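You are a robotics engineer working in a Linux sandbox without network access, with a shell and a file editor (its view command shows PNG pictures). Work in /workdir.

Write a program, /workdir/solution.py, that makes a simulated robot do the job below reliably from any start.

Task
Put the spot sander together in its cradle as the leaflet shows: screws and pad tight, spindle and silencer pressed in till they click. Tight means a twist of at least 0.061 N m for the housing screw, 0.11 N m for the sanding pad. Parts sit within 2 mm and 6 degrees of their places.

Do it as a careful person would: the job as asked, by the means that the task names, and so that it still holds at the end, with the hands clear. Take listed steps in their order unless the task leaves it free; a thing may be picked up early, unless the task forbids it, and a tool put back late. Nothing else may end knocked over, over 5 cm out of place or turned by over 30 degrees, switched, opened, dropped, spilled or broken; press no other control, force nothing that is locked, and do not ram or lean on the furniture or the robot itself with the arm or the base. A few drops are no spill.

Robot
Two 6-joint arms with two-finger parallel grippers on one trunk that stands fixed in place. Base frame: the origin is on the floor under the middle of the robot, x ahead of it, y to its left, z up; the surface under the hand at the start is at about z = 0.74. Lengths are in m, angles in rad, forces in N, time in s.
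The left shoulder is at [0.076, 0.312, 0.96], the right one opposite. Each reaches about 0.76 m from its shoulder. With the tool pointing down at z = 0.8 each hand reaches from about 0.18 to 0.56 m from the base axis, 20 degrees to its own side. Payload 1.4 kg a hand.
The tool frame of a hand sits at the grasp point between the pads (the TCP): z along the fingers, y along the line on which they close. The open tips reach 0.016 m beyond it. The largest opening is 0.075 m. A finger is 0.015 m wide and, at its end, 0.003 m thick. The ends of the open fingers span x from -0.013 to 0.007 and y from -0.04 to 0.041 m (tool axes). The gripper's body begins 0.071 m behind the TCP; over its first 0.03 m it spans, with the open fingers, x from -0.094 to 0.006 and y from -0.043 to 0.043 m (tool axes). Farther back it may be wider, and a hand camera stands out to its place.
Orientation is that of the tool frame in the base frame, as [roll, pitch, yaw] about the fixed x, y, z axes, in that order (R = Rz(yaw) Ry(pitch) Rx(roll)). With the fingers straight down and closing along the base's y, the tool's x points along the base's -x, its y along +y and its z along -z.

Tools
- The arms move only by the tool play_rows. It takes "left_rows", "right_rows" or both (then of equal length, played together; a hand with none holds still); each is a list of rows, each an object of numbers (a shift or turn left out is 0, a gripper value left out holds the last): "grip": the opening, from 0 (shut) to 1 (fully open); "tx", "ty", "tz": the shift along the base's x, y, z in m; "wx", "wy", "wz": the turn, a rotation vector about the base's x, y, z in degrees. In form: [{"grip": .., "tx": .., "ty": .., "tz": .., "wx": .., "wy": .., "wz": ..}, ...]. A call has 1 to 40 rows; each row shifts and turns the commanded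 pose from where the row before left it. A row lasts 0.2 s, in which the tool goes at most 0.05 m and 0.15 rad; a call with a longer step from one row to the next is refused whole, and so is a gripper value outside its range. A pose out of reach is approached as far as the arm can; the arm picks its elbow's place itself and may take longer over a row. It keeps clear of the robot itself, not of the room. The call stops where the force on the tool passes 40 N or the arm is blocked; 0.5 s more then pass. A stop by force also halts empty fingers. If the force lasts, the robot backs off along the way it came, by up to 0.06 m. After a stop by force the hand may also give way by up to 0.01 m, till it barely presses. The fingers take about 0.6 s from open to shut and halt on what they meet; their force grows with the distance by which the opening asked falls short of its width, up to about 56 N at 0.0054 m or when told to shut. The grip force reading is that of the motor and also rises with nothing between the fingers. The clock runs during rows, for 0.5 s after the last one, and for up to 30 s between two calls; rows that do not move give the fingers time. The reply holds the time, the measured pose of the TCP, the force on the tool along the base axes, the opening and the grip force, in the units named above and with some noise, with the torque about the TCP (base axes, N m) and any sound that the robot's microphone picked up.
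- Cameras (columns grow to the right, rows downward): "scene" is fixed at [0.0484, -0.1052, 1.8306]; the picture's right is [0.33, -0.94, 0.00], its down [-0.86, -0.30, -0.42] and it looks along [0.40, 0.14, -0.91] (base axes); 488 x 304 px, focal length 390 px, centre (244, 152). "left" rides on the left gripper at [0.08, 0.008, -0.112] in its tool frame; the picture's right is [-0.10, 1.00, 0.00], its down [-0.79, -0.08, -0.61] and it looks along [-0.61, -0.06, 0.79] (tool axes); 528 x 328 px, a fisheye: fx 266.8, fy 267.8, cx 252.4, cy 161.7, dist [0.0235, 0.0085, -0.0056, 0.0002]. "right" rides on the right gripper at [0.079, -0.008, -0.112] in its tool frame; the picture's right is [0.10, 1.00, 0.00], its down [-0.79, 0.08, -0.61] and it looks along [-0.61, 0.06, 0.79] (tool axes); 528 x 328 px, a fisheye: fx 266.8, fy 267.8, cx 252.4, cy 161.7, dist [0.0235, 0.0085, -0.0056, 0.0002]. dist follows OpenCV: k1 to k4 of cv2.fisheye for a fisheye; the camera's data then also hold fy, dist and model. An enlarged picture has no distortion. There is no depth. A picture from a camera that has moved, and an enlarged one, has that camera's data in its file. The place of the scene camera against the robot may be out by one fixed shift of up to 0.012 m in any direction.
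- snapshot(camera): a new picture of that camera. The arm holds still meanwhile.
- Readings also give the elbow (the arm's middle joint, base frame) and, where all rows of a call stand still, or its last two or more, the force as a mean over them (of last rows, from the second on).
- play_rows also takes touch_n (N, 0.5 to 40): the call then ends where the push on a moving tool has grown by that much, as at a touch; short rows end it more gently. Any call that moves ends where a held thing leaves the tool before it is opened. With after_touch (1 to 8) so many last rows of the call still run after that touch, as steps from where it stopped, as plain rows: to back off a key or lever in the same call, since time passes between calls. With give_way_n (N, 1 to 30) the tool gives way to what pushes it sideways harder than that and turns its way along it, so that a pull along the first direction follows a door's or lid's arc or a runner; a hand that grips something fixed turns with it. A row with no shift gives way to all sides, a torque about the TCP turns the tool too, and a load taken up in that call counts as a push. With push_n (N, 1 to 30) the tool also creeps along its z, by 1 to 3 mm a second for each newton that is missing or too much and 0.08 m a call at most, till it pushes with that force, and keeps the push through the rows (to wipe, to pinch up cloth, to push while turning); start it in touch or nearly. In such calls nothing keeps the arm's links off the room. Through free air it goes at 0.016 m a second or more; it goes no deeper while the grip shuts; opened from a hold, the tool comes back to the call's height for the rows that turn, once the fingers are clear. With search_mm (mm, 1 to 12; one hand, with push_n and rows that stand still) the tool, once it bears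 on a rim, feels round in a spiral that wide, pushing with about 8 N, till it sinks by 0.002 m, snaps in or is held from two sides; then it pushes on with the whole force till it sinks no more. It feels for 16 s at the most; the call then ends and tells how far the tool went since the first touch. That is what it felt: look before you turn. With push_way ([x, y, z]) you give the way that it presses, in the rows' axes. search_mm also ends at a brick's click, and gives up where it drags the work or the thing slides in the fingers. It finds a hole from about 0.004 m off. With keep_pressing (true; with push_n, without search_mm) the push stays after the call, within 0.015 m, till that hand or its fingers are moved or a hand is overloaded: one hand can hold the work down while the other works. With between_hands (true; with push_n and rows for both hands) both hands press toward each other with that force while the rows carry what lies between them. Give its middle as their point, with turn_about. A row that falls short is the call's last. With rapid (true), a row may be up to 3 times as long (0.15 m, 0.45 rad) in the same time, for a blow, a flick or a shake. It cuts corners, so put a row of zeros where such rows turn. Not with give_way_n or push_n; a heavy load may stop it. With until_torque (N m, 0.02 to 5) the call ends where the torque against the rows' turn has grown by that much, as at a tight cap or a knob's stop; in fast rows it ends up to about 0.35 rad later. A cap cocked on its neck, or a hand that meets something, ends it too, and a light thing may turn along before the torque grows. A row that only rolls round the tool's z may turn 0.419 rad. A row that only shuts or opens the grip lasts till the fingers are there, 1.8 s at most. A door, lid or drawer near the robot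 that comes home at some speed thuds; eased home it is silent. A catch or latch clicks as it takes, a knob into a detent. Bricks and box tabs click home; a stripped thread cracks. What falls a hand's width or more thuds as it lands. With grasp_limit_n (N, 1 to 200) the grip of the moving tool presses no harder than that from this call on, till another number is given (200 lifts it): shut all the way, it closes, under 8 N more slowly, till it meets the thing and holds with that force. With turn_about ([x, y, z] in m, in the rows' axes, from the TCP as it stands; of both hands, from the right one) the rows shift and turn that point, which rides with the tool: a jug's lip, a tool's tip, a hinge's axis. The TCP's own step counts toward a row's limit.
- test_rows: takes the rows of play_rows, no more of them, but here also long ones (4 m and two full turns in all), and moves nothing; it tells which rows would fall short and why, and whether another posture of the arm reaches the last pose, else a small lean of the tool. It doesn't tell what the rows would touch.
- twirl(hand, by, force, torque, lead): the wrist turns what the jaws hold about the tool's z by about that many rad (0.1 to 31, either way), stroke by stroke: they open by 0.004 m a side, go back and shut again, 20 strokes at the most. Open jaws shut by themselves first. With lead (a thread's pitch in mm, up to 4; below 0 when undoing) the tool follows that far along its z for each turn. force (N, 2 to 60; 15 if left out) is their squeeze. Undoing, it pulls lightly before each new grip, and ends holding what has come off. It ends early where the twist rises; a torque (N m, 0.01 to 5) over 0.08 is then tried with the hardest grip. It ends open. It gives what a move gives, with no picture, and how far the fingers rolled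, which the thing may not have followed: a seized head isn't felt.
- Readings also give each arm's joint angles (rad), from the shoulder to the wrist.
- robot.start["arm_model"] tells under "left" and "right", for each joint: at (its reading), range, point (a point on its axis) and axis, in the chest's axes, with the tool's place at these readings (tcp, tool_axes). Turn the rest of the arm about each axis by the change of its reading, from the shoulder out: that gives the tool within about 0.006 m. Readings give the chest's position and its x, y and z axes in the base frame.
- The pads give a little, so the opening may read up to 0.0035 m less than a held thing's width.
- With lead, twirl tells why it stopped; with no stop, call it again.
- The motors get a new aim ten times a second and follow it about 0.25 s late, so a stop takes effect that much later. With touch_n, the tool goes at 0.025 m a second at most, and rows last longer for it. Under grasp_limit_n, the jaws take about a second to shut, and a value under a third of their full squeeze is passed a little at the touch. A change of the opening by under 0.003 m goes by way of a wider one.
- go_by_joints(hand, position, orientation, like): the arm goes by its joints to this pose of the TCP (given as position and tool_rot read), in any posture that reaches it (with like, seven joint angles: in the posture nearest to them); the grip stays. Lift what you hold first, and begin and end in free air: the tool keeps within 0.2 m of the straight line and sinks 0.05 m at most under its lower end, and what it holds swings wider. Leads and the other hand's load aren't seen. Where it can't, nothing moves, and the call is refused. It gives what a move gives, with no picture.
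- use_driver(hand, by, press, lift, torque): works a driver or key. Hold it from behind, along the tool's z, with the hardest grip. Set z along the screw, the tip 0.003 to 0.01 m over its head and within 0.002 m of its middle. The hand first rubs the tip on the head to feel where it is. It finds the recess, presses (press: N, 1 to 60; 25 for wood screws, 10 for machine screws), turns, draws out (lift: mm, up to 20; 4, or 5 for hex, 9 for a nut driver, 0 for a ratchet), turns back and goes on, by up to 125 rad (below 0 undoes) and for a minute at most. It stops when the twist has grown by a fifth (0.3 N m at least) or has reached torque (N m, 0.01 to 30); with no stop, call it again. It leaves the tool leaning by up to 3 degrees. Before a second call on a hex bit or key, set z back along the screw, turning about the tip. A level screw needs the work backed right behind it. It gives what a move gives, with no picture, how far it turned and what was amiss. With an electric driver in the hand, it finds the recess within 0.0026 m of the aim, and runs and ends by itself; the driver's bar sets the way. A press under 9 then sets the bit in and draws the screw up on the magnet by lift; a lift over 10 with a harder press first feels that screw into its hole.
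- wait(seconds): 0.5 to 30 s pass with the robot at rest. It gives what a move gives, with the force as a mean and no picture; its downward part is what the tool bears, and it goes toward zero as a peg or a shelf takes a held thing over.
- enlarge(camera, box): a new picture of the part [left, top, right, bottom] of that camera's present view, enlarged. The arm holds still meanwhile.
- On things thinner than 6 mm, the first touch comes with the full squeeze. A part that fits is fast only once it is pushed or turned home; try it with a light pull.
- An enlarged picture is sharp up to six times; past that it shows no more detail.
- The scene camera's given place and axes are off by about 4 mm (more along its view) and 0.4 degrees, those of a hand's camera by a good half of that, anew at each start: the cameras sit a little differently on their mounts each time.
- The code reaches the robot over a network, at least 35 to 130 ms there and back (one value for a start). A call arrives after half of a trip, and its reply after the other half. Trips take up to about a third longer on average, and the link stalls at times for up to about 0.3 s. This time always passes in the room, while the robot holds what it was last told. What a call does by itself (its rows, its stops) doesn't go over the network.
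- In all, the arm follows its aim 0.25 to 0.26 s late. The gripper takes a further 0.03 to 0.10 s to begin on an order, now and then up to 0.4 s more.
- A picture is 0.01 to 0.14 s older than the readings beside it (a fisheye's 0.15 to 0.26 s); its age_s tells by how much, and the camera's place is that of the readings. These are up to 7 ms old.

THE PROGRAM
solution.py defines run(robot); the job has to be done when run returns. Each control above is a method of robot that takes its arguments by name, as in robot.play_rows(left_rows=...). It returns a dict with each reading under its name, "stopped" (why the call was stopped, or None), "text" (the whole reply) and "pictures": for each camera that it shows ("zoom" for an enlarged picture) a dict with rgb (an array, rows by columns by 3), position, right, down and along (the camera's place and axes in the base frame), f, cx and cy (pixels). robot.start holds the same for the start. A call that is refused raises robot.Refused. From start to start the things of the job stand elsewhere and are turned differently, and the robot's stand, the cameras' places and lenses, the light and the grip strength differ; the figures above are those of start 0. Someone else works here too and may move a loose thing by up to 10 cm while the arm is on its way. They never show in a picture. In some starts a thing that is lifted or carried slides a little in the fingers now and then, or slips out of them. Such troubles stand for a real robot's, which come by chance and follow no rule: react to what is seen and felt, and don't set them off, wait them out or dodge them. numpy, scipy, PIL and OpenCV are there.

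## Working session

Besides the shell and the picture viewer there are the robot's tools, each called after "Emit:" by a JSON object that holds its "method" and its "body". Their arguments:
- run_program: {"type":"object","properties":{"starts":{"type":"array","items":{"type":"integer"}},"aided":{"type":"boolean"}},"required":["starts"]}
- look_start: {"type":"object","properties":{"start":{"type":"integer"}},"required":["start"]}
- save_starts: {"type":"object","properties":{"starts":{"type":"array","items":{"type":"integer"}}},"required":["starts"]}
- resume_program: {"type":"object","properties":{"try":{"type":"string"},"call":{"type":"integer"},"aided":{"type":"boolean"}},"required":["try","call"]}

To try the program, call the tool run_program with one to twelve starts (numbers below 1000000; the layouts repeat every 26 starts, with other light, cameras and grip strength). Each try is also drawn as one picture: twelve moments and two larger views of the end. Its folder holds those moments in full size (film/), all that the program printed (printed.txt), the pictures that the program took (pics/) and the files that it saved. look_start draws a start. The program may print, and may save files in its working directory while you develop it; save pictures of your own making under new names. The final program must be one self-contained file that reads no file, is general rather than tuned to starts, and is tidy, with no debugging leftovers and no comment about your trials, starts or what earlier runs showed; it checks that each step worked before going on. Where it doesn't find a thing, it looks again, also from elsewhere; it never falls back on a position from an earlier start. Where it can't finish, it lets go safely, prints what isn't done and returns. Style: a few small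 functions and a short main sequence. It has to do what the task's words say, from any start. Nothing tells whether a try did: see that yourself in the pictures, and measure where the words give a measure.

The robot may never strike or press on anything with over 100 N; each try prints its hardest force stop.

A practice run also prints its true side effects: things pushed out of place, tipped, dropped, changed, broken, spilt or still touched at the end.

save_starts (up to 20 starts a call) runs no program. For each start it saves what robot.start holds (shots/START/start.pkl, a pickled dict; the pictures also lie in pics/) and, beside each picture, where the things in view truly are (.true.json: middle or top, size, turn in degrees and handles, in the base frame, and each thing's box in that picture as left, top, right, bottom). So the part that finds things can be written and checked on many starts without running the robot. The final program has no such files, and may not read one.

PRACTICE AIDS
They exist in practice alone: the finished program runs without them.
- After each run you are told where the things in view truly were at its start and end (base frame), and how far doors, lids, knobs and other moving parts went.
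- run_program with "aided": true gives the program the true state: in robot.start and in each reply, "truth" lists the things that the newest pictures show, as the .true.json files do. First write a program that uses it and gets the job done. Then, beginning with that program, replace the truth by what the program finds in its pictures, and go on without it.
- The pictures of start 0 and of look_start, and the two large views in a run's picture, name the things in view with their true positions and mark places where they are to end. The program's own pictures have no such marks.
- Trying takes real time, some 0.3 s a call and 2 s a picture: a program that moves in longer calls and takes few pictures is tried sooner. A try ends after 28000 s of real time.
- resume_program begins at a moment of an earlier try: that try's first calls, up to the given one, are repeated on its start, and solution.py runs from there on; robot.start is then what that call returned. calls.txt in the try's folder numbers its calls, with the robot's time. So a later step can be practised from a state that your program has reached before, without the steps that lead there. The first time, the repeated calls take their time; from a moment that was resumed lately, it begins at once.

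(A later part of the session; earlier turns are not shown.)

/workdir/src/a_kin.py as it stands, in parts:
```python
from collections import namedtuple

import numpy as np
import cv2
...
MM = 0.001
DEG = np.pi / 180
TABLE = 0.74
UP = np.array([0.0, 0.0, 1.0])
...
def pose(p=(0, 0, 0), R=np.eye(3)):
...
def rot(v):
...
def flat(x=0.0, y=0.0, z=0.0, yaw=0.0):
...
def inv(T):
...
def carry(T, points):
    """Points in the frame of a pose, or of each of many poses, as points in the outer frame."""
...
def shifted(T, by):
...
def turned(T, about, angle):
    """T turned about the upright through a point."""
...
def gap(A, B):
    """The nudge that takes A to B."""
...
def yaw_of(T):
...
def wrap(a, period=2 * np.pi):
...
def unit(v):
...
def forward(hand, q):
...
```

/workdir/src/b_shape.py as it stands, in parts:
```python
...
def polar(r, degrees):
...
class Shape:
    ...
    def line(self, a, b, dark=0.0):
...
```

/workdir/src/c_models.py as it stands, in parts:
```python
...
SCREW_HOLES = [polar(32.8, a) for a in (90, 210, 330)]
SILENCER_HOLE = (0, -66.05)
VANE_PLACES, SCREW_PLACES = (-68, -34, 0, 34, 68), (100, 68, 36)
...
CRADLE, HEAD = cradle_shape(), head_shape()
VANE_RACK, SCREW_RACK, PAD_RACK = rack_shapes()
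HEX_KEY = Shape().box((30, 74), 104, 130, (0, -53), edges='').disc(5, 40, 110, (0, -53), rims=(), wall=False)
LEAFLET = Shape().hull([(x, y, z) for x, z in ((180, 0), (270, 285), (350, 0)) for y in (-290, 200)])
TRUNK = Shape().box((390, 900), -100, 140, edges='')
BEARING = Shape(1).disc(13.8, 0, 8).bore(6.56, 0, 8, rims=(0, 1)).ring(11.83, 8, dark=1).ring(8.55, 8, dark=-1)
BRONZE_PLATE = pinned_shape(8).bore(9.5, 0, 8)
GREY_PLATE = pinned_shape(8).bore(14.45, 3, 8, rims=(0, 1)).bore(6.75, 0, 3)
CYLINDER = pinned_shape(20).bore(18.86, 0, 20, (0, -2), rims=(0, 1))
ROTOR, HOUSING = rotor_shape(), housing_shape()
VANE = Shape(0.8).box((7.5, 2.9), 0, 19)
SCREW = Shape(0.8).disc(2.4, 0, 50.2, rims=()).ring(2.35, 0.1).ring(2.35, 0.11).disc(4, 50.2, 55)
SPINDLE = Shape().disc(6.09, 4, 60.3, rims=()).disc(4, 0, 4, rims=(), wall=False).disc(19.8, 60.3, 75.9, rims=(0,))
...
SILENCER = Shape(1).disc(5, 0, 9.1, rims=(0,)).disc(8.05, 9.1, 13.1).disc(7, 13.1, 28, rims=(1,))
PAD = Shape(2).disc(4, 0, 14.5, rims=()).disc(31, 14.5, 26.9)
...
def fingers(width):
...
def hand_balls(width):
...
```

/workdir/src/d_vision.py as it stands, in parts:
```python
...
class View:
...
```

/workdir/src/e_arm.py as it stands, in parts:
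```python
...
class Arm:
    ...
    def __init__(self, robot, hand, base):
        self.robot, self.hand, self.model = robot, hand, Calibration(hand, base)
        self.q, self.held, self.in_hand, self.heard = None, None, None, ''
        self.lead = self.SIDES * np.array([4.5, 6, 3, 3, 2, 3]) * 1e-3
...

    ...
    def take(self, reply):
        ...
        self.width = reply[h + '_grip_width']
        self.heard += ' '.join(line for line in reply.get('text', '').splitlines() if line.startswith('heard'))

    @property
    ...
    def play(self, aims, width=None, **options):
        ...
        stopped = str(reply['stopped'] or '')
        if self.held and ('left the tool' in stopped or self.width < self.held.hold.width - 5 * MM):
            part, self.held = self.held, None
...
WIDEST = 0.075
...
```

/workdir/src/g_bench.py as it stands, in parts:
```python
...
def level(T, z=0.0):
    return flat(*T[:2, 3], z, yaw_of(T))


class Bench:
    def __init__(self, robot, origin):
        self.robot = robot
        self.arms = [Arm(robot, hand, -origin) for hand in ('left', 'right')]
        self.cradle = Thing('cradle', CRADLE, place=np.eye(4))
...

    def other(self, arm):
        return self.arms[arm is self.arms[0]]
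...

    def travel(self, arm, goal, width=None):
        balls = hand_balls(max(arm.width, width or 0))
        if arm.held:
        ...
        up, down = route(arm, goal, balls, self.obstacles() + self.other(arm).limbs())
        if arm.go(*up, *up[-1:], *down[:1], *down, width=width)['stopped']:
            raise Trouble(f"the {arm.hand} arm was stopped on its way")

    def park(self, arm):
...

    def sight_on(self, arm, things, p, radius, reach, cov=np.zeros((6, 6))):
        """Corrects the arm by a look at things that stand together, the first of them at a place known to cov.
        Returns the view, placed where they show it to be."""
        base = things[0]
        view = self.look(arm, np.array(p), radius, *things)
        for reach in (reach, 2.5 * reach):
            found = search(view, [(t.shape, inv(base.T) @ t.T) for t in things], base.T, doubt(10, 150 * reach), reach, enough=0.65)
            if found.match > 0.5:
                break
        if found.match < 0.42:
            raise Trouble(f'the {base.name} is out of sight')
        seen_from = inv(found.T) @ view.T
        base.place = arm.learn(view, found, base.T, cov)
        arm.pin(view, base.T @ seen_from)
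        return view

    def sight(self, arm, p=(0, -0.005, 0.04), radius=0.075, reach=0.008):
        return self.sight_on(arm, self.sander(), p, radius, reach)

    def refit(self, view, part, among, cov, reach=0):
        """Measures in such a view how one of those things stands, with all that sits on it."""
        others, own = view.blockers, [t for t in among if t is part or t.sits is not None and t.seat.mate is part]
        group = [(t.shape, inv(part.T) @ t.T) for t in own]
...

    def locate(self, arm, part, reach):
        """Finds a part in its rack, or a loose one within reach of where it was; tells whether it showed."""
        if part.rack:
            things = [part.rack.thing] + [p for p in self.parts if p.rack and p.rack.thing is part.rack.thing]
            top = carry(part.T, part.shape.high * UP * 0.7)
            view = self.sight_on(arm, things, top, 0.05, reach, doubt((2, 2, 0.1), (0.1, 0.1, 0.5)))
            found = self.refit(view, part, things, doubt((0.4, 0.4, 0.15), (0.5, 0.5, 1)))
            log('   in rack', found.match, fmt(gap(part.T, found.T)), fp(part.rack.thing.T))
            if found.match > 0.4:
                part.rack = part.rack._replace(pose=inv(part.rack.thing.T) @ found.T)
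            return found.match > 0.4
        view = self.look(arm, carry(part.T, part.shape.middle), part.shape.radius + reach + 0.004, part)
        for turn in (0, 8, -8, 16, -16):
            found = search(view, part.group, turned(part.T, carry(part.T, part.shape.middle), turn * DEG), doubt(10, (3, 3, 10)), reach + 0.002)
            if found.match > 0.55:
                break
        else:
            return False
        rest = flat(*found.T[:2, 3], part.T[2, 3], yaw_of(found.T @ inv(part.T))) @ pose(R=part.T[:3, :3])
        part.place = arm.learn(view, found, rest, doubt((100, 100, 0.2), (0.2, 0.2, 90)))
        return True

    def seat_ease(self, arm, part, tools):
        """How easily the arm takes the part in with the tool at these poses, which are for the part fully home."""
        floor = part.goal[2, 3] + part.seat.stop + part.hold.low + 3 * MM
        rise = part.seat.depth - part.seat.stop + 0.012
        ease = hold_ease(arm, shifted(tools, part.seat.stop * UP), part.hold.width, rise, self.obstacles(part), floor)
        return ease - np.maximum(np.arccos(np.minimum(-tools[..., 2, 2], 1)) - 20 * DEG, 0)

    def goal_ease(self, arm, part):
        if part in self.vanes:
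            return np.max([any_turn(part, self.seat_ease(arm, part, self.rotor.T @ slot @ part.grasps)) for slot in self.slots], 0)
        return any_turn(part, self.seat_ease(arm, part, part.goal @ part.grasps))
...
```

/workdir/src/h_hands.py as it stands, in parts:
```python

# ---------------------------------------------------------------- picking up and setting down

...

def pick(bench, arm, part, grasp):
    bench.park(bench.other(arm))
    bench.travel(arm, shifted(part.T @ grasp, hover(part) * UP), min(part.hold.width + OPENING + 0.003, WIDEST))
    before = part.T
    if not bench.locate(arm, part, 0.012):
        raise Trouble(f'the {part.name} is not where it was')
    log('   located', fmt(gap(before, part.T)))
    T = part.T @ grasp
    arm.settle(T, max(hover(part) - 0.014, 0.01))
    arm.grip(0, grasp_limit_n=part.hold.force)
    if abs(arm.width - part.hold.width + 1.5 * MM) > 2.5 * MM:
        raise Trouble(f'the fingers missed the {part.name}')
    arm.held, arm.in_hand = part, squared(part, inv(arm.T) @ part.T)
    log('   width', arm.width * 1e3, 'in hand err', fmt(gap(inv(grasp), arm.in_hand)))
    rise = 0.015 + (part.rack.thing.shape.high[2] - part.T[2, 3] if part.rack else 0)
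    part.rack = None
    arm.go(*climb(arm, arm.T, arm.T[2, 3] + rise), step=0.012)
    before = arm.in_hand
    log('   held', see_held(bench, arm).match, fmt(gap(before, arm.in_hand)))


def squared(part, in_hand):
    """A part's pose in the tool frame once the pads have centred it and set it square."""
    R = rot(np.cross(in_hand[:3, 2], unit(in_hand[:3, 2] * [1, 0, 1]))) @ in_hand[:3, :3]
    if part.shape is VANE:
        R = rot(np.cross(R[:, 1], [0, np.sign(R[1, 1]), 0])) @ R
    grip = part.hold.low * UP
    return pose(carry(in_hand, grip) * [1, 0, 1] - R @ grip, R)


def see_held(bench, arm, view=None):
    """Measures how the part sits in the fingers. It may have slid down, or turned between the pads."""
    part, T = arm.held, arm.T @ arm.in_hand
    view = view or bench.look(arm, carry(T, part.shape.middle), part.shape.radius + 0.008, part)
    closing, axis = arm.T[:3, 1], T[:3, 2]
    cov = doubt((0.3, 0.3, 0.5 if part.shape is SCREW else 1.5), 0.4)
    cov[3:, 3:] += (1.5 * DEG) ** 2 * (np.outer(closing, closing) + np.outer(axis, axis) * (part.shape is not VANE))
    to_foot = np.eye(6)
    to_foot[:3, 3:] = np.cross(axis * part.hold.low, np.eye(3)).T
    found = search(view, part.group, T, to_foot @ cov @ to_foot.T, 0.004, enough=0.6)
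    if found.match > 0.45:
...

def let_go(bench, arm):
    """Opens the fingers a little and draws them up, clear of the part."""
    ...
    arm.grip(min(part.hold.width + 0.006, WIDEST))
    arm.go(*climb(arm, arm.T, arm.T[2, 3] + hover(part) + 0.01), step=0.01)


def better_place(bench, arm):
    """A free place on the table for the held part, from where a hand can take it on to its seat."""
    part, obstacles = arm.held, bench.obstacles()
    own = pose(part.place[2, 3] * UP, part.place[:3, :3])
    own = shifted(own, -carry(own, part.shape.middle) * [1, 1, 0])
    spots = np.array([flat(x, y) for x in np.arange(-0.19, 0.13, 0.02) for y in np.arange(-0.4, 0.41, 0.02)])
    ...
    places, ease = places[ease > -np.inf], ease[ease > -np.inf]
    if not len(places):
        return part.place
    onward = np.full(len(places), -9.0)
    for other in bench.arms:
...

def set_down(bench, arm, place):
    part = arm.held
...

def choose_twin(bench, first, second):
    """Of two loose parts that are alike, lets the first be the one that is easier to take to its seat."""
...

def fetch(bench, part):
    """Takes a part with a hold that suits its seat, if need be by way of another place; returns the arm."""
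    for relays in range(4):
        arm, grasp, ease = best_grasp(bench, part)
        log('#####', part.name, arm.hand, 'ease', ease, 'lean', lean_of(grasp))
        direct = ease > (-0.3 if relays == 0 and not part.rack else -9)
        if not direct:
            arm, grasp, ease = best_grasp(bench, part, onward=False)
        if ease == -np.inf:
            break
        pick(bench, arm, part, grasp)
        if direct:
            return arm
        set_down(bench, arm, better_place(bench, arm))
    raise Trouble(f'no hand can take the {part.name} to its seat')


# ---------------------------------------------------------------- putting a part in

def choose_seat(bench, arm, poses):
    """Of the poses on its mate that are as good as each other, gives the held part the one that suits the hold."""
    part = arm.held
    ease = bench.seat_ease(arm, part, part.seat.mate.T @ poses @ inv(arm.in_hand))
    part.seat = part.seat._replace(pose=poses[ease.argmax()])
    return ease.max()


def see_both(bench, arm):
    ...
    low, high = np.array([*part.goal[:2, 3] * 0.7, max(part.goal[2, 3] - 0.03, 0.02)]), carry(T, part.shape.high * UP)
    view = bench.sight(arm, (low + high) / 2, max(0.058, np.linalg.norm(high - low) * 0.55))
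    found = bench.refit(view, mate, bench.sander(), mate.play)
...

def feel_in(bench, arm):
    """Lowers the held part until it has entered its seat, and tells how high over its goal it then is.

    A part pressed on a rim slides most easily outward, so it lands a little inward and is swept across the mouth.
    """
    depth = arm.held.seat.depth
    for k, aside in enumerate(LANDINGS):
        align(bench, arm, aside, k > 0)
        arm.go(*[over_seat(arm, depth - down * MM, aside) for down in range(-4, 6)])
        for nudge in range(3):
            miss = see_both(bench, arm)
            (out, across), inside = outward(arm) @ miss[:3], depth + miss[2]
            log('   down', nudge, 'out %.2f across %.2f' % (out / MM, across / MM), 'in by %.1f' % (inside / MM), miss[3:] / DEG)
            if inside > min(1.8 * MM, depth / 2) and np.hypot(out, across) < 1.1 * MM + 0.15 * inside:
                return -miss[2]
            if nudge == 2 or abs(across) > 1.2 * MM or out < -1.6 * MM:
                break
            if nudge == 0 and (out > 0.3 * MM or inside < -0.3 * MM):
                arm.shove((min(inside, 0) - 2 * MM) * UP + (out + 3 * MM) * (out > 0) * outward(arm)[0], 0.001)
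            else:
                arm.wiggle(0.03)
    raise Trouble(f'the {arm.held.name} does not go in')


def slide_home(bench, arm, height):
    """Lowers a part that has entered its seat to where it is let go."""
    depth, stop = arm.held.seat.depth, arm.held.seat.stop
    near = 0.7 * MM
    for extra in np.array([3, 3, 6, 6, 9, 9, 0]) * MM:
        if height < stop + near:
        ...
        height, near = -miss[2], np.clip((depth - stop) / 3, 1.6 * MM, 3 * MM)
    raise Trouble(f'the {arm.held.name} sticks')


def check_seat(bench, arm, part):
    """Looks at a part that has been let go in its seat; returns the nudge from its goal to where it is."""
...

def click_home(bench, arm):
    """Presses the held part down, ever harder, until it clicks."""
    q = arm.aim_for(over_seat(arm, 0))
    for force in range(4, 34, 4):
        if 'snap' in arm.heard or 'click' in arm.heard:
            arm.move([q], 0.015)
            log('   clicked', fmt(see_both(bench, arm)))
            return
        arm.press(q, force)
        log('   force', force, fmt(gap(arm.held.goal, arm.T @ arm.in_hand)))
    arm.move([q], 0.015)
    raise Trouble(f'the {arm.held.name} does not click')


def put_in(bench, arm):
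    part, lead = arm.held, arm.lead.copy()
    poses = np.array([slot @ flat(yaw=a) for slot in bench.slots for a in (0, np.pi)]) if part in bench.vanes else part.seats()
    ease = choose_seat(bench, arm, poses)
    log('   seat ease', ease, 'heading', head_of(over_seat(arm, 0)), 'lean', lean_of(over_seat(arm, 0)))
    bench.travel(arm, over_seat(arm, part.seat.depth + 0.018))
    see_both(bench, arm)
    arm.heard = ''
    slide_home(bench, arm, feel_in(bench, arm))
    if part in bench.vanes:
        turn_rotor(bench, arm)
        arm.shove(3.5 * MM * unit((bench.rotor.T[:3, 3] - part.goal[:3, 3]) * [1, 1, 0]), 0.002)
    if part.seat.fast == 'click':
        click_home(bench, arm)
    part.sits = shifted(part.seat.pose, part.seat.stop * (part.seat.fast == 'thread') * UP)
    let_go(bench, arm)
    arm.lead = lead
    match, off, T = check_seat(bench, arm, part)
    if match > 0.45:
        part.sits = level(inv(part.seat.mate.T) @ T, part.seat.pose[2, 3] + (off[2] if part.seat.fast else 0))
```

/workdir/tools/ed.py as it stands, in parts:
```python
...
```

```bash
cd /workdir && python3 - <<'E'
exec(open('/workdir/tools/ed.py').read())
sub('e',"self.width < self.held.hold.width - 5 * MM)","self.width < self.held.hold.width / 2)")
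span('g','class Bench:','    def other(self','''AHEAD = np.array([0.5, 0.0, TABLE])


class Bench:
    """The things and both arms. Until the cradle is found, the bench frame stands straight ahead of the robot."""

    def __init__(self, robot):
        self.robot = robot
        self.arms = [Arm(robot, hand, -AHEAD) for hand in ('left', 'right')]
        self.cradle = cradle = Thing('cradle', CRADLE, place=np.eye(4))
        self.trunk = Thing('trunk', TRUNK, place=flat(*-AHEAD[:2]))
        self.racks = vanes, screws, pads = Thing('vane rack', VANE_RACK), Thing('screw rack', SCREW_RACK), Thing('pad rack', PAD_RACK)
        self.fixtures = [cradle, self.trunk, *self.racks, Thing('key', HEX_KEY, rack=Rack(pads, np.eye(4))),
                         Thing('leaflet', LEAFLET, rack=Rack(cradle, np.eye(4)))]
        self.head = head = Part('head', HEAD, 360, 0, None, seat(cradle, np.eye(4), 0), (0.5, 0.7))
        self.bronze = Part('bronze plate', BRONZE_PLATE, 360, 2, hold(56, 2.2), seat(head, at(0, 0, 38), 34))
        self.rotor = Part('rotor', ROTOR, 72, 1, hold(32, 12), seat(self.bronze, at(0, 0, 6, -90), 2), (0.6, 4))
        self.cylinder = Part('cylinder', CYLINDER, 360, 2.4, hold(56, 10), seat(head, at(0, 0, 46), 26))
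        self.vanes = [Part('vane', VANE, 180, 0, hold(2.9, 11.5, 20), seat(self.rotor, slot, 20, 11), (1, 2),
                           Rack(vanes, at(0, y, 7)), headings=(0, np.pi)) for slot, y in zip(SLOTS, VANE_PLACES)]
        self.grey = Part('grey plate', GREY_PLATE, 360, 1, hold(56, 2.2), seat(head, at(0, 0, 66), 6))
        self.bearings = [Part('first bearing', BEARING, 0, 0.3, hold(28, 4.4), seat(head, at(0, 0, 35), 3, 1)),
                         Part('second bearing', BEARING, 0, 0.3, hold(28, 4.4), seat(self.grey, at(0, 0, 3), 5, 2.5))]
        self.housing = Part('housing', HOUSING, 360, 2.3, hold(36, 46, 50), seat(head, at(0, 0, 38), 36), (0.4, 1))
        self.screws = [Part('screw', SCREW, 0, 0.1, hold(8, 48.5), seat(self.housing, at(*hole, -6.2), 50, 5.2, 'thread'),
                            rack=Rack(screws, at(0, y, 9))) for hole, y in zip(SCREW_HOLES, SCREW_PLACES)]
        self.spindle = Part('spindle', SPINDLE, 0, 2, hold(40, 67, 50), seat(self.housing, at(0, 0, -3.9), 59.5, 2, 'click'),
                            rests=[lying(76.2, 38, 14)], leans=np.arange(-102, 103, 6) * DEG, inset=5 * MM)
        self.silencer = Part('silencer', SILENCER, 0, 0.3, hold(13.9, 18), seat(head, at(*SILENCER_HOLE, 28.7), 8, 1.5, 'click'),
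                             rack=Rack(screws, at(0, -2, 36)))
        self.pad = Part('pad', PAD, 0, 0.4, hold(62, 17), seat(self.spindle, at(0, 0, 68), 8, 6, 'thread'), rack=Rack(pads, at(0, 45, 36)))
        self.parts = [head, self.bearings[0], self.bronze, self.rotor, self.cylinder, *self.vanes, self.grey, self.bearings[1],
                      self.housing, *self.screws, self.spindle, self.silencer, self.pad]
        head.sits = head.seat.pose

    def centre_on(self, p):
        """Moves the bench frame to that point of the table."""
        self.trunk.place = shifted(self.trunk.place, -p)
        for arm in self.arms:
            arm.model.base[:] -= p

    def free_slots(self, *taken):
        taken = [vane.seat.pose for vane in self.vanes if vane.sits is not None or vane in taken]
        return [slot for slot in SLOTS if all(np.linalg.norm(gap(slot, T)[:3]) > 5 * MM for T in taken)]

    def standing_in(self, rack):
        return [rack] + [part for part in self.parts if part.rack and part.rack.thing is rack]

''')
sub('g',"AHEAD = np.array([0.5, 0.0, TABLE])\n","AHEAD = np.array([0.5, 0.0, TABLE])\nSLOTS = [at(*polar(12.4, a), 2, a) for a in range(0, 360, 72)]\n")
sub('g',"""        if arm.go(*up, *up[-1:], *down[:1], *down, width=width)['stopped']:
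            raise Trouble(f"the {arm.hand} arm was stopped on its way")
""","""        if arm.go(*up, *up[-1:], *down[:1], *down, width=width) or np.linalg.norm(gap(arm.T, goal)[:3]) > 0.035:
            raise Trouble(f'the {arm.hand} arm was stopped on its way')
""")
span('g','    def sight_on(self','    def refit(self','''    def sight_on(self, arm, things, p, radius, reach, cov=np.zeros((6, 6))):
        """Corrects the arm by a look at things that stand together, the first of them at a place known to cov.
        Returns the view, placed where they show it to be."""
        base = things[0]
        for wider in (1, 1.5):
            view = self.look(arm, np.array(p), radius * wider, *things)
            for farther in (1, 2.5):
                found = search(view, [(t.shape, inv(base.T) @ t.T) for t in things], base.T,
                               doubt(10, min(150 * reach * farther, 4)), reach * farther, enough=0.65)
                if found.match > 0.5:
                    break
            if found.match > 0.42:
                seen_from = inv(found.T) @ view.T
                base.place = arm.learn(view, found, base.T, cov)
                arm.pin(view, base.T @ seen_from)
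                return view
        raise Trouble(f'the {base.name} is out of sight')

    def sight(self, arm, p=(0, -0.005, 0.04), radius=0.075, reach=0.008):
        return self.sight_on(arm, self.sander(), p, radius, reach)

''')
span('g','    def locate(self','    def seat_ease','''    def locate(self, arm, part, reach):
        """Measures where a part stands in its rack, or lies within reach of where it was; tells whether it showed."""
        if part.rack:
            return self.locate_in_rack(arm, part, reach)
        middle = carry(part.T, part.shape.middle)
        view = self.look(arm, middle, part.shape.radius + reach + 0.004, part)
        fits = []
        for turn in (0, 8, -8, 16, -16) if part.T[2, 2] < 0.9 else (0,):
            fits.append(search(view, part.group, turned(part.T, middle, turn * DEG), doubt(10, (3, 3, 10)), reach, part.period, 0.7))
            if fits[-1].match > 0.6:
                break
        found = max(fits, key=lambda found: found.match)
        if found.match > 0.5:
            part.place = arm.learn(view, found, resting(found.T, part.T), doubt((100, 100, 0.2), (0.2, 0.2, 90)))
        return found.match > 0.5

    def locate_in_rack(self, arm, part, reach):
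        rack, top = part.rack.thing, carry(part.T, part.shape.high * UP * 0.7)
        if rack is self.cradle:
            view = self.sight(arm, (top + 0.03 * UP) / 2, 0.07 + part.shape.high[0] / 2)
            found = self.refit(view, part, self.sander() + [part], doubt(2, (3, 3, 5)), 0.005)
        else:
            view = self.sight_on(arm, self.standing_in(rack), top, 0.055, reach, doubt((3, 3, 0.1), (0.1, 0.1, 0.5)))
            found = self.refit(view, part, self.standing_in(rack), doubt((0.4, 0.4, 0.15), (0.5, 0.5, 1)))
        log('   in rack', found.match, fmt(gap(part.T, found.T)), fp(rack.T))
        if found.match > 0.4:
            part.rack = Rack(rack, inv(rack.T) @ found.T)
        return found.match > 0.4

''')
sub('g',"for slot in self.slots], 0)","for slot in self.free_slots()], 0)")
sub('g','''    return flat(*T[:2, 3], z, yaw_of(T))
''','''    return flat(*T[:2, 3], z, yaw_of(T))


def resting(T, rest):
    """A measured pose, put at the height and the tilt of that rest."""
    return flat(*T[:2, 3], rest[2, 3], yaw_of(T @ inv(rest))) @ pose(R=rest[:3, :3])
''')
sub('g',"if t is part or t.sits is not None and t.seat.mate is part]","if t is part or t.sits is not None and t.seat.mate is part]")

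# hands
span('h','def pick(bench','def let_go(','''def pick(bench, arm, part, grasp):
    """Takes a part; returns False, and leaves it, if a close look shows it so far off that the grasp needs a new thought."""
    bench.park(bench.other(arm))
    bench.travel(arm, shifted(part.T @ grasp, hover(part) * UP), min(part.hold.width + OPENING + 0.003, WIDEST))
    planned = part.T
    if not bench.locate(arm, part, 0.018):
        raise Trouble(f'the {part.name} is not where it was')
    off = gap(planned @ grasp, part.T @ grasp)
    log('   located', fmt(off))
    if np.linalg.norm(off[:3]) > 0.008 or np.linalg.norm(off[3:]) > 7 * DEG:
        return False
    if not arm.settle(part.T @ grasp, max(hover(part) - 0.014, 0.01)):
        raise Trouble(f'the hand does not get to the {part.name}')
    arm.grip(0, grasp_limit_n=part.hold.force)
    if abs(arm.width - part.hold.width + 1.5 * MM) > 2.5 * MM or arm.width < part.hold.width / 2:
        raise Trouble(f'the fingers missed the {part.name}')
    rise, known = 0.015, False
    if part.rack:
        rise += (part.goal[2, 3] + part.seat.depth if part.rack.thing is bench.cradle else part.rack.thing.shape.high[2]) - part.T[2, 3]
        known = bench.locate(arm, part, 0.005)
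    arm.held, arm.in_hand, part.rack = part, squared(part, inv(arm.T) @ part.T), None
    log('   width', arm.width * 1e3, 'in hand err', fmt(gap(inv(grasp), arm.in_hand)[:3]))
    arm.rise(max(rise, 0.015))
    see_held(bench, arm, play=0.3 if known else 1.5)
    return True


def squared(part, in_hand):
    """A part's pose in the tool frame once the pads have centred it and set it square."""
    R = rot(np.cross(in_hand[:3, 2], unit(in_hand[:3, 2] * [1, 0, 1]))) @ in_hand[:3, :3]
    if part.shape is VANE or not part.period:
        side = np.sign(R[1, 1]) if part.period else -1 if R[0, 2] > 0 else 1
        R = np.array([np.cross([0, side, 0], R[:, 2]), [0, side, 0], R[:, 2]]).T
    grip = part.hold.low * UP
    return pose(carry(in_hand, grip) * [1, 0, 1] - R @ grip, R)


def see_held(bench, arm, view=None, play=0.3):
    """Measures how the part sits in the fingers. It may have slid down, or turned between the pads."""
    part, T = arm.held, arm.T @ arm.in_hand
    view = view or bench.look(arm, carry(T, part.shape.middle), part.shape.radius + 0.008, part)
    closing, axis = arm.T[:3, 1], T[:3, 2]
    to_foot = np.eye(6)
    to_foot[:3, 3:] = np.cross(axis * part.hold.low, np.eye(3)).T
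    fits = []
    for play, slide, swing, reach in ((play, 0.5 if part.shape is SCREW else 1.5, 1.5, 0.004), (2, 4, 6, 0.012)):
        cov = doubt((play, play, slide), 0.4)
        cov[3:, 3:] += (swing * DEG) ** 2 * (np.outer(closing, closing) + np.outer(axis, axis) * (part.shape is not VANE))
        fits.append(search(view, part.group, T, to_foot @ cov @ to_foot.T, reach, enough=0.6))
        if fits[-1].match > 0.55:
            break
    found = fits[-1] if fits[-1].match > fits[0].match + 0.08 else fits[0]
    if play > 1 or VERBOSE: log('   held', [round(float(f.match), 2) for f in fits], fmt(gap(arm.in_hand, inv(arm.T) @ found.T)))
    if found.match < 0.35:
        raise Trouble(f'the {part.name} does not show in the fingers')
    arm.in_hand = inv(arm.T) @ found.T


''')
sub('h',"""    arm.go(*climb(arm, arm.T, arm.T[2, 3] + hover(part) + 0.01), step=0.01)
""","""    arm.rise(hover(part) + 0.01, 0.01)
""")
span('h','def better_place','    spots = ','''def better_place(bench, arm):
    """A free place on the table for the held part, from where a hand can take it on to its seat."""
    part, obstacles = arm.held, bench.obstacles()
    own = shifted(part.rests[0], -carry(part.rests[0], part.shape.middle) * [1, 1, 0])
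''')
sub('h',"""    if not len(places):
        return part.place
""","""    if not len(places):
        raise Trouble(f'there is no room for the {part.name}')
""")
span('h','def set_down','def choose_twin','''def set_down(bench, arm):
    part, place = arm.held, better_place(bench, arm)
    T = place @ inv(arm.in_hand)
    bench.travel(arm, shifted(T, 0.02 * UP))
    arm.go(shifted(T, -0.005 * UP), step=0.004)
    part.place = shifted(place, (arm.T[:3, 3] - T[:3, 3]) * [1, 1, 0])
    let_go(bench, arm)


''')
span('h','def fetch(','# ------','''def fetch(bench, part):
    """Takes a part with a hold that suits its seat, if need be by way of another place; returns the arm."""
    relays = 0
    for _ in range(8):
        arm, grasp, ease = best_grasp(bench, part)
        direct = ease > -np.inf
        if direct and not relays and not part.home:
            at_seat = any_turn(part, bench.seat_ease(arm, part, part.goal @ part.grasps))[(part.grasps == grasp).all((2, 3))].max()
            direct = at_seat > max(bench.goal_ease(other, part).max() for other in bench.arms) - 0.45
        log('#####', part.name, arm.hand, 'ease', ease, 'direct', direct, 'lean', lean_of(grasp))
        if not direct:
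            arm, grasp, ease = best_grasp(bench, part, onward=False)
        if ease == -np.inf:
            break
        if pick(bench, arm, part, grasp):
            if direct:
                return arm
            set_down(bench, arm)
            relays += 1
    raise Trouble(f'no hand can take the {part.name} to its seat')


''')
sub('h',"""    part.seat = part.seat._replace(pose=poses[ease.argmax()])
    return ease.max()
""","""    part.seat = part.seat._replace(pose=poses[ease.argmax()])
    log('   seat ease', ease.max(), 'heading', head_of(over_seat(arm, 0)), 'lean', lean_of(over_seat(arm, 0)))
""")
sub('h',"max(0.058, np.linalg.norm(high - low) * 0.55))","max(0.058, np.linalg.norm(high - low) / 2 + part.shape.high[0]))")
span('h','def feel_in','def slide_home','''def feel_in(bench, arm):
    """Lowers the held part until it has entered its seat, and tells how high over its goal it then is.

    A part pressed on a rim slides most easily outward, so it lands a little inward and is swept across the mouth.
    """
    depth, stop = arm.held.seat.depth, arm.held.seat.stop
    for k, aside in enumerate(LANDINGS):
        align(bench, arm, aside, k > 0)
        arm.go(*[over_seat(arm, depth - down * MM, aside) for down in range(-4, 6)])
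        for nudge in range(3):
            miss = see_both(bench, arm)
            (out, across), inside = outward(arm) @ miss[:3], depth + miss[2]
            log('   down', nudge, 'out %.2f across %.2f' % (out / MM, across / MM), 'in by %.1f' % (inside / MM), miss[3:] / DEG)
            if inside > min(1.8 * MM, 0.55 * (depth - stop)) and np.hypot(out, across) < 1.1 * MM + 0.15 * inside:
                return -miss[2]
            if nudge == 2 or abs(across) > 1.2 * MM or out < -1.6 * MM:
                break
            if nudge == 0 and (out > 0.3 * MM or inside < -0.3 * MM):
                arm.shove((min(inside, 0) - 2 * MM) * UP + (out + 2.5 * MM) * (out > 0) * outward(arm)[0], 0.001)
            else:
                arm.wiggle(0.03 if inside > MM else 0.02)
        if inside > 2 * MM:
            arm.rise(inside + 0.008, 0.005)
    raise Trouble(f'the {arm.held.name} does not go in')


''')
sub('h','''    """Lowers a part that has entered its seat to where it is let go."""''','''    """Lowers a part that has entered its seat to where it is let go, or as far as it will go."""''')
sub('h',"for extra in np.array([3, 3, 6, 6, 9, 9, 0]) * MM:","for extra in np.array([3, 3, 6, 6, 9]) * MM:")
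sub('h',"""    raise Trouble(f'the {arm.held.name} sticks')
""","")
span('h','def check_seat',None,'''def click_home(bench, arm):
    """Presses the held part down, ever harder, until it clicks."""
    q = arm.aim_for(over_seat(arm, 0))
    for force in (4, 8, 12, 16, 22):
        if not arm.heard:
            arm.press(q, force)
    arm.move([q], 0.015)
    log('   clicked', arm.heard, fmt(gap(arm.T @ arm.in_hand, arm.held.goal)))
    if not arm.heard:
        raise Trouble(f'the {arm.held.name} does not click')


def check_seat(bench, arm, part):
    """Looks for a part in or on its seat. It then sits there, or stands on the cradle to be taken again; tells whether it showed."""
    seat, rest = part.seat, part.seat.stop * (part.seat.fast == 'thread')
    was = part.T if part.sits is not None else shifted(part.goal, rest * UP)
    part.sits, part.rack = None, Rack(bench.cradle, was)
    view = bench.sight(arm, (carry(was, part.shape.high * UP) + 0.03 * UP) / 2, 0.06 + part.shape.high[0] / 2 + 0.1 * was[2, 3])
    found = bench.refit(view, part, bench.sander() + [part], doubt((0.5, 0.5, 3), (2, 2, 4)), 0.004)
    for height in np.arange(0, seat.depth + 0.004, 0.006) if found.match < 0.6 else ():
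        part.rack = Rack(bench.cradle, shifted(part.goal, height * UP))
        other = bench.refit(view, part, bench.sander() + [part], doubt(3, (5, 5, 8)), 0.008)
        found = other if other.match > found.match + 0.08 else found
    off = gap(part.goal, found.T)
    log('   result', found.match, found.count, fmt(off))
    part.rack = Rack(bench.cradle, found.T) if found.match > 0.45 else None
    high = off[2] > rest + (2.5 if part.shape is VANE or seat.fast == 'click' else 1.3) * MM
    if part.rack and not high and np.hypot(*off[:2]) < 1.8 * MM and np.hypot(*off[3:5]) < 3 * DEG:
        part.sits = level(inv(seat.mate.T) @ found.T, seat.pose[2, 3] + off[2] * (seat.fast == 'thread'))
        part.rack = None
    return found.match > 0.45


def put_in(bench, arm):
    """Takes the held part to its seat, lets it go there and looks how it sits."""
    part, lead = arm.held, arm.lead.copy()
    choose_seat(bench, arm, np.array([slot @ flat(yaw=a) for slot in bench.free_slots() for a in (0, np.pi)])
                if part in bench.vanes else part.seats())
    bench.travel(arm, over_seat(arm, part.seat.depth + 0.018))
    see_both(bench, arm)
    try:
        height, arm.heard = feel_in(bench, arm), ''
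        slide_home(bench, arm, height)
        if part in bench.vanes:
            turn_rotor(bench, arm)
            arm.shove(3.5 * MM * unit((bench.rotor.T[:3, 3] - part.goal[:3, 3]) * [1, 1, 0]), 0.002)
        if part.seat.fast == 'click':
            click_home(bench, arm)
        let_go(bench, arm)
    finally:
        arm.lead = lead
    if not check_seat(bench, arm, part):
        raise Trouble(f'the {part.name} does not show in its seat')
''')
sub('h',"height, arm.heard = feel_in(bench, arm), ''\n        slide_home(bench, arm, height)","arm.heard = ''\n        slide_home(bench, arm, feel_in(bench, arm))")
sub('e',"""        self.heard += ' '.join(line for line in reply.get('text', '').splitlines() if line.startswith('heard'))
""","""        self.clicked |= any(line.startswith('heard') and ('snap' in line or 'click' in line) for line in reply.get('text', '').splitlines())
""")
sub('e',"self.q, self.held, self.in_hand, self.heard = None, None, None, ''","self.q, self.held, self.in_hand, self.clicked = None, None, None, False")
s=open('src/h_hands.py').read().replace("arm.heard = ''","arm.clicked = False").replace('arm.heard','arm.clicked');open('src/h_hands.py','w').write(s)

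open('src/i_steps.py','w').write('''

# ---------------------------------------------------------------- turning the rotor, the screws and the pad

def turn_rotor(bench, arm):
    """With a vane half in its slot, turns the rotor so that another slot is within reach, or last to its own place."""
    vane, rotor, slots = arm.held, bench.rotor, bench.free_slots(arm.held)
    axis, off = rotor.T[:3, 3], yaw_of(rotor.T) - yaw_of(rotor.goal)

    def worth(turn):
        poses = [rotor.T @ slot @ flat(yaw=a) for slot in slots for a in (0, np.pi)]
        ease = bench.seat_ease(arm, vane, turned(np.array([vane.goal, *poses]), axis, turn) @ inv(arm.in_hand))
        onward = ease[1:].max() if poses else -9 * abs(wrap(off + turn, rotor.period))
        return min(ease[0], 0.2) + min(onward, 0.2) - 0.3 * abs(turn)
    target = off + max(-wrap(off, 36 * DEG) + np.array([-36, 0, 36]) * DEG, key=worth)
    for _ in range(4):
        turn = wrap(target - yaw_of(rotor.T) + yaw_of(rotor.goal))
        log('   rotor off', wrap(yaw_of(rotor.T) - yaw_of(rotor.goal)) / DEG, 'turn', turn / DEG, fp(rotor.T))
        if abs(turn) < (5 if slots else 2) * DEG:
            return
        T = over_seat(arm, vane.seat.stop)
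        arm.go(*[turned(T, axis, a) for a in np.linspace(0, turn + 5 * DEG * np.sign(turn), 10)], turned(T, axis, turn))
        rotor.sits = rotor.sits @ flat(yaw=turn)
        see_both(bench, arm)


def strokes_for(bench, part):
    """The ways to turn a part clockwise at one hold, each as the arm, its lean and the tool's poses in the part's frame."""
    ways, obstacles = [], bench.obstacles(part)
    for arm in bench.arms:
        able = hold_ease(arm, level(part.goal, part.goal[2, 3]) @ part.grasps, part.hold.width, part.seat.stop + 0.012, obstacles,
                         part.goal[2, 3] + part.hold.low + 3 * MM) > -0.6
        for lean, row, grasps in zip(LEANS, able, part.grasps):
            for first in np.nonzero(row & ~np.roll(row, 1))[0]:
                ways.append((arm, lean, np.roll(grasps, -first, 0)[:np.argmin(np.roll(row, -first))][::-1]))
    if not any(len(way[2]) > 5 for way in ways):
        raise Trouble(f'no hand can turn the {part.name}')
    return ways


def height_of(bench, arm, part):
    """Measures how high a threaded part still stands."""
    if not check_seat(bench, arm, part) or part.sits is None:
        raise Trouble(f'the {part.name} does not stand in its thread')
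    return part.T[2, 3] - part.goal[2, 3]


def stroke(bench, arm, part, grasps, force, torque=None):
    """Grips a threaded part and turns it, up to a torque if one is given, and goes back with open fingers.
    Returns how far the fingers turned it, and whether the torque stopped them."""
    height, width = part.T[2, 3] - part.goal[2, 3], min(part.hold.width + 0.008, WIDEST)
    poses = level(part.T, part.T[2, 3] + max(2.3 * MM - height, 0) * (part.shape is SCREW)) @ grasps
    if np.linalg.norm(gap(arm.T, poses[0])[3:]) > 0.2 or np.linalg.norm(gap(arm.T, poses[0])[:3]) > 0.03:
        bench.park(bench.other(arm))
        bench.travel(arm, shifted(poses[0], 0.015 * UP), width)
    arm.settle(poses[0], 0.012, (1.5 if torque else 2) * MM, 3)
    arm.grip(0, grasp_limit_n=force)
    start, stopped, gripped = arm.T, '', abs(arm.width - part.hold.width + MM) < 2.5 * MM
    if gripped:
        aims = arm.aims_along(shifted(poses, -MM * UP))[[*range(0, len(poses) - 1, 1 if torque else 3), -1, -1]]
        stopped = arm.play([forward(arm.hand, q) for q in aims], **{'until_torque': torque} if torque else {'rapid': True})
    done = np.argmin([np.linalg.norm(gap(T, arm.T)[3:]) for T in poses])
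    log('   stroke', force, torque, fmt(gap(poses[0], start)), 'w %.1f' % (arm.width * 1e3), 'turned', done * 4, 'off', (carry(arm.T @ inv(grasps[done]), [0, 0, part.hold.low]) - carry(part.T, [0, 0, part.hold.low])) * 1e3, stopped[:60])
    arm.grip(width)
    back = shifted(poses[[*range(done, 0, -4), 0]], 0.013 * UP)
    arm.play([forward(arm.hand, arm.aim_for(T)) for T in (shifted(poses[done], 0.006 * UP), back[0], *back)], rapid=True)
    return done * (HEADINGS[1] - HEADINGS[0]), 'torque grew' in stopped


def screw_down(bench, part, light, hard, torque):
    """Runs a threaded part down with a light grip; then, with a hard one, until that torque has twice stopped it at once."""
    ways = strokes_for(bench, part)
    arm, _, grasps = max(ways, key=lambda way: len(way[2]) - 8 * abs(way[1]))
    log('##### screw down', part.name, arm.hand, len(grasps) * 4, 'lean', lean_of(grasps[0]))
    height, idle = part.T[2, 3] - part.goal[2, 3], 0
    while height > 0.5 * MM and idle < 3:
        turn = 0
        for _ in range(8):
            turn += stroke(bench, arm, part, grasps, light)[0]
            if turn > min(height / MM, 2.5) * np.pi * 0.8:
                break
        before, height = height, height_of(bench, arm, part)
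        truths(bench, part.name, 'spindle')
        idle = idle + 1 if before - height < 0.1 * MM else 0
    if height > 1.5 * MM:
        raise Trouble(f'the {part.name} does not run down')
    arm, _, grasps = max(ways, key=lambda way: min(len(way[2]), 20) - 20 * abs(way[1]))
    spare = max(len(grasps) - 24, 0) // 2
    log('   tighten', arm.hand, len(grasps) * 4, 'lean', lean_of(grasps[0]))
    stops = 0
    for _ in range(24):
        turn, stopped = stroke(bench, arm, part, grasps[spare:len(grasps) - spare], hard, torque)
        stops = stops + 1 if stopped and turn < 40 * DEG else 0 if turn >= 40 * DEG else stops
        if VERBOSE or stopped: height_of(bench, arm, part); truths(bench, part.name, 'spindle')
        if stops == 2 and height_of(bench, arm, part) < 1.5 * MM:
            return
    raise Trouble(f'the {part.name} does not come tight')
''')

open('src/j_survey.py','w').write('''

# ---------------------------------------------------------------- finding things on the table

CELL = 0.1
CELLS = np.array([(x, y, 0) for x in np.arange(0.28, 0.85, CELL) for y in np.arange(-0.65, 0.66, CELL)])
LOOKOUTS = [(x, y * side, distance, lean) for y in (0.27, 0.08, 0.46) for side in (1, -1)
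            for x, distance, lean in ((0.38, 0.36, -5), (0.63, 0.44, 16))]


def from_above(views, middle, size=1200, pixel=0.6 * MM):
    """Views from one place of a camera, joined into one that looks straight down on the table round the middle."""
    eye = views[0].T[:3, 3]
    T = pose(eye, np.diag([1.0, -1.0, -1.0]))
    cx, cy = (eye - middle)[:2] * [1, -1] / pixel + size / 2
    lens = np.array([[eye[2] / pixel, 0, cx - 0.5], [0, eye[2] / pixel, cy - 0.5], [0, 0, 1]])
    rgb = np.full((size, size, 3), np.median(views[0].rgb, (0, 1)), np.uint8)
    for view in views:
        own = np.array([[view.f, 0, view.centre[0]], [0, view.f, view.centre[1]], [0, 0, 1]])
        cv2.warpPerspective(view.rgb, own @ view.T[:3, :3].T @ T[:3, :3] @ np.linalg.inv(lens), (size, size), rgb,
                            cv2.INTER_LINEAR | cv2.WARP_INVERSE_MAP, cv2.BORDER_TRANSPARENT)
    joined = View(dict(rgb=rgb, f=lens[0, 0], cx=cx, cy=cy), T)
    joined.blockers = views[0].blockers
    return joined


def overview(bench, lookout, calibrated=True):
    """A hand's view of the table from one of the lookouts, and the cells of the table that it shows."""
    x, y, distance, lean = lookout
    arm = bench.arms[y < 0]
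    middle = np.array([x, y, TABLE]) + arm.model.base
    bench.park(bench.other(arm))
    bench.travel(arm, bench.viewpoint(arm, middle, distance, 0, lean * DEG), 0)
    if calibrated:
        with suppress(Trouble):
            bench.sight(arm, radius=0.11, reach=0.015)
    width, height = arm.optics['size']
    views = [arm.enlarge(np.array([arm.optics['cx'] + k * 0.25 * width, 0]), 0.28 * height) for k in (-1, 1, 0)]
    cells = CELLS + TABLE * UP + arm.model.base
    shown = np.any([view.inside(view.pixels(cells), -60) for view in views], 0) & (np.abs(cells - middle).max(1) < 0.36)
    return from_above(views, middle), cells[shown]


def spot(view, group, rests, period, cells, slack=1, count=4):
    """The best few fits of a group that lies, in one of its rests, somewhere in these cells."""
    eye, guesses, blockers = view.T[:3, 3], [], view.blockers
    view.blockers = []
    for rest in rests:
        middle = carry(rest, group[0][0].middle)
        middle[2] = max(middle[2], 0.8 * carry(rest, group[0][0].high * UP)[2])
        for turn in np.arange(0, 360, 12) * DEG if rest[2, 2] < 0.9 else (0,):
            for cell in cells:
                T, p = flat(*cell[:2], 0, turn) @ shifted(rest, -middle * [1, 1, 0]), np.array([*cell[:2], middle[2]])
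                score, shift = best_shifts(view, group, T, 0.55 * CELL * view.f / carry(inv(view.T), p)[2])[0]
                ray = view.rays(view.pixels(p) + shift)
                moved = eye + ray * (p[2] - eye[2]) / ray[2]
                guesses.append((score, moved, shifted(T, moved - p)))
    view.blockers, fits, taken = blockers, [], []
    for _, p, T in sorted(guesses, key=lambda guess: -guess[0]):
        if len(fits) < count and sum(np.linalg.norm(p - other) < 0.02 for other in taken) < 1 + (T[2, 2] < 0.9):
            found = search(view, group, T, doubt((10, 10, 3 * slack), (slack, slack, 8)), 0.006, period, 0.6)
            view.blockers, shown = [], found.count
            shown /= max(len(view.edges(group, found.T, -1e9)), 1)
            view.blockers = blockers
            fits.append((found.match * min(shown + 0.3, 1), resting(found.T, T)))
            taken.append(p)
    return fits


def find_cradle(bench):
    """Puts the bench frame on the cradle, as the scene camera shows it or else a hand's."""
    def scene():
        picture = bench.robot.start['pictures']['scene']
        view = View(picture)
        half = min(0.3 * view.f / np.linalg.norm(AHEAD - view.T[:3, 3]), view.size.min() / 2)
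        middle = np.clip(view.pixels(AHEAD), half, view.size - half)
        view = View(bench.robot.enlarge(camera='scene', box=np.r_[middle - half, middle + half].tolist())['pictures']['zoom'])
        view.T = shifted(view.T, -AHEAD)
        cells = CELLS + TABLE * UP - AHEAD
        return view, cells[view.inside(view.pixels(cells), 0)]
    group = [(thing.shape, thing.T) for thing in bench.sander()]
    for lookout in (None, *LOOKOUTS[4:8]):
        view, cells = overview(bench, lookout, False) if lookout else scene()
        match, T = max(spot(view, group, [np.eye(4)], 0, cells, 4 if lookout else 1), key=lambda found: found[0], default=(0, None))
        log('cradle', match, fp(T))
        if match > 0.42:
            return bench.centre_on(T[:3, 3])
    raise Trouble('the cradle is not to be seen')


def is_free(bench, thing, T):
    """Whether a thing could lie at T without reaching into another."""
    core = carry(T, thing.shape.middle)[None] + np.array([(*polar(0.5 * thing.shape.high[0], a), 0) for a in range(0, 360, 60)])
    return clearance(np.eye(4)[None], np.c_[core, np.zeros(6)], bench.obstacles(thing))[0] > 0


def survey(bench, things, near=None):
    """Finds these racks and loose parts, from one lookout after another, the nearest to a given point first."""
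    lookouts, sightings = LOOKOUTS, []
    if near is not None:
        lookouts = sorted(lookouts, key=lambda lookout: np.hypot(*(near - bench.arms[0].model.base)[:2] - lookout[:2]))
    for thing in things:
        thing.place = None
    for k, lookout in enumerate(lookouts):
        view, cells = overview(bench, lookout)
        view.blockers = view.blockers + [(shape, T, 1.5 * MM) for shape, T in bench.obstacles()]
        for thing in {thing.shape: thing for thing in things if thing.place is None}.values():
            group = thing.group + [(part.shape, part.rack.pose) for part in bench.standing_in(thing)[1:]]
            sightings += [(match, thing.shape, T) for match, T in spot(view, group, thing.rests, thing.period, cells)]
        for match, shape, T in sorted(sightings, key=lambda sighting: -sighting[0]):
            thing = next((thing for thing in things if thing.shape is shape and thing.place is None), None)
            if thing and match > (0.62 if k < 3 else 0.5 if k < len(lookouts) - 1 else 0.42) and is_free(bench, thing, T):
                thing.place = T
                log('   found', k, thing.name, match, fp(T))
        missing = [thing.name for thing in things if thing.place is None]
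        if not missing:
            return
    raise Trouble('not to be seen: ' + ', '.join(missing))
''')
sub('a',"from collections import namedtuple\n","from collections import namedtuple\nfrom contextlib import suppress\n")

open('src/k_main.py','w').write('''

# ---------------------------------------------------------------- the job

def get_ready(bench):
    """Learns where the hands truly are, and finds everything."""
    find_cradle(bench)
    for arm in bench.arms:
        bench.park(arm)
        arm.find_fingers()
    for arm in bench.arms:
        calibrate(bench, arm, [(0, 15, 0.33)], 0.13, 0.06)
    survey(bench, bench.racks + tuple(part for part in bench.parts if part.hold and not part.rack))
    for arm in bench.arms:
        calibrate(bench, arm, [(-35, 20, 0.22), (35, 20, 0.22)], 0.09, 0.02)


def calibrate(bench, arm, views, radius, reach):
    bench.park(bench.other(arm))
    for offset, lean, distance in views:
        bench.travel(arm, bench.viewpoint(arm, 0.03 * UP, distance, offset * DEG, lean * DEG))
        bench.sight(arm, radius=radius, reach=reach)


def look_from(bench, part, T):
    """Brings the nearer hand to where it sees a part that stands at T; returns that arm."""
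    p = carry(T, part.shape.middle)
    arm = max(bench.arms, key=lambda arm: -abs(arm.bearing(p)))
    bench.park(bench.other(arm))
    bench.travel(arm, bench.viewpoint(arm, p, 0.2), WIDEST)
    return arm


def recover(bench, part):
    """After a mishap: takes the hands clear, lays a loose part down for a new hold, or finds out where the part has got to."""
    arm = min(bench.arms, key=lambda arm: np.hypot(*arm.T[:2, 3] - (part.goal if part.T is None else part.T)[:2, 3]))
    arm = next((arm for arm in bench.arms if arm.held), bench.busy or arm)
    near = arm.T[:3, 3] * [1, 1, 0]
    if not arm.held:
        arm.grip(min(part.hold.width + OPENING, WIDEST))
    arm.rise(0.025 + (part.seat.depth if arm.held else hover(part)), 0.008)
    if arm.held:
        return None if part.home else set_down(bench, arm)
    if part.sits is not None or np.hypot(*near[:2] - part.goal[:2, 3]) < 0.06:
        if check_seat(bench, look_from(bench, part, part.goal), part):
            return
    if part.home:
        part.rack = part.home
        if bench.locate(look_from(bench, part, part.T), part, 0.015):
            return
    part.rack = None
    survey(bench, [part], near)


def persist(bench, part, step):
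    """Does a step on a part until the step tells that it has worked."""
    trouble = None
    for _ in range(8):
        try:
            if trouble:
                recover(bench, part)
            trouble = None
            if step():
                return
        except Trouble as found:
            trouble = found
            log('TROUBLE', trouble)
    raise trouble or Trouble(f'the {part.name} does not sit in its seat')


def mount(bench, part):
    def step():
        if part.sits is None:
            put_in(bench, next((arm for arm in bench.arms if arm.held), None) or fetch(bench, part))
        return part.sits is not None
    persist(bench, part, step)


def tighten(bench, part, light, hard, torque):
    def step():
        mount(bench, part)
        screw_down(bench, part, light, hard, torque)
        return True
    persist(bench, part, step)


def clear_hands(bench):
    for arm in bench.arms:
        with suppress(Trouble):
            if arm.held:
                arm.rise(arm.held.seat.depth + 0.02)
                set_down(bench, arm)
        with suppress(Trouble):
            arm.rise(0.03)
            bench.park(arm)


def run(robot):
    bench = Bench(robot)
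    steps = [('finding the parts', lambda: (get_ready(bench), choose_twin(bench, *bench.bearings)))]
    steps += [(f'fitting the {part.name}', partial(mount, bench, part)) for part in bench.parts[1:-3]]
    steps += [('tightening a screw', partial(tighten, bench, screw, 20, 56, 0.12)) for screw in bench.screws]
    steps += [(f'fitting the {part.name}', partial(mount, bench, part)) for part in bench.parts[-3:]]
    steps += [('tightening the pad', partial(tighten, bench, bench.pad, 8, 12, 0.2))]
    try:
        while steps:
            steps[0][1]()
            save(bench, steps[0][0].split()[-1])
            steps.pop(0)
    except Trouble as trouble:
        print(f'Stopped, as {trouble}. Not done:', '; '.join(name for name, _ in steps))
    clear_hands(bench)
''')
sub('a',"from contextlib import suppress\n","from contextlib import suppress\nfrom functools import partial\n")
sub('k',"""    arm = min(bench.arms, key=lambda arm: np.hypot(*arm.T[:2, 3] - (part.goal if part.T is None else part.T)[:2, 3]))
    arm = next((arm for arm in bench.arms if arm.held), bench.busy or arm)
""","""    arm = bench.busy
""")
sub('g',"""        self.cradle = cradle =""","""        self.busy = self.arms[0]
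        self.cradle = cradle =""")
sub('g',"""    def travel(self, arm, goal, width=None):
        balls = hand_balls(max(arm.width, width or 0))""","""    def travel(self, arm, goal, width=None):
        self.busy, balls = arm, hand_balls(max(arm.width, width or 0))""")
E
grep -n "def gap" -A4 src/a_kin.py; grep -n "def turned" -A4 src/a_kin.py
```

```text
62:def gap(A, B):
63-    """The nudge that takes A to B."""
64-    return np.r_[B[:3, 3] - A[:3, 3], rotvec(B[:3, :3] @ A[:3, :3].T)]
65-
66-
57:def turned(T, about, angle):
58-    """T turned about the upright through a point."""
59-    return flat(*about[:2], yaw=angle) @ flat(*-about[:2]) @ T
60-
61-
```

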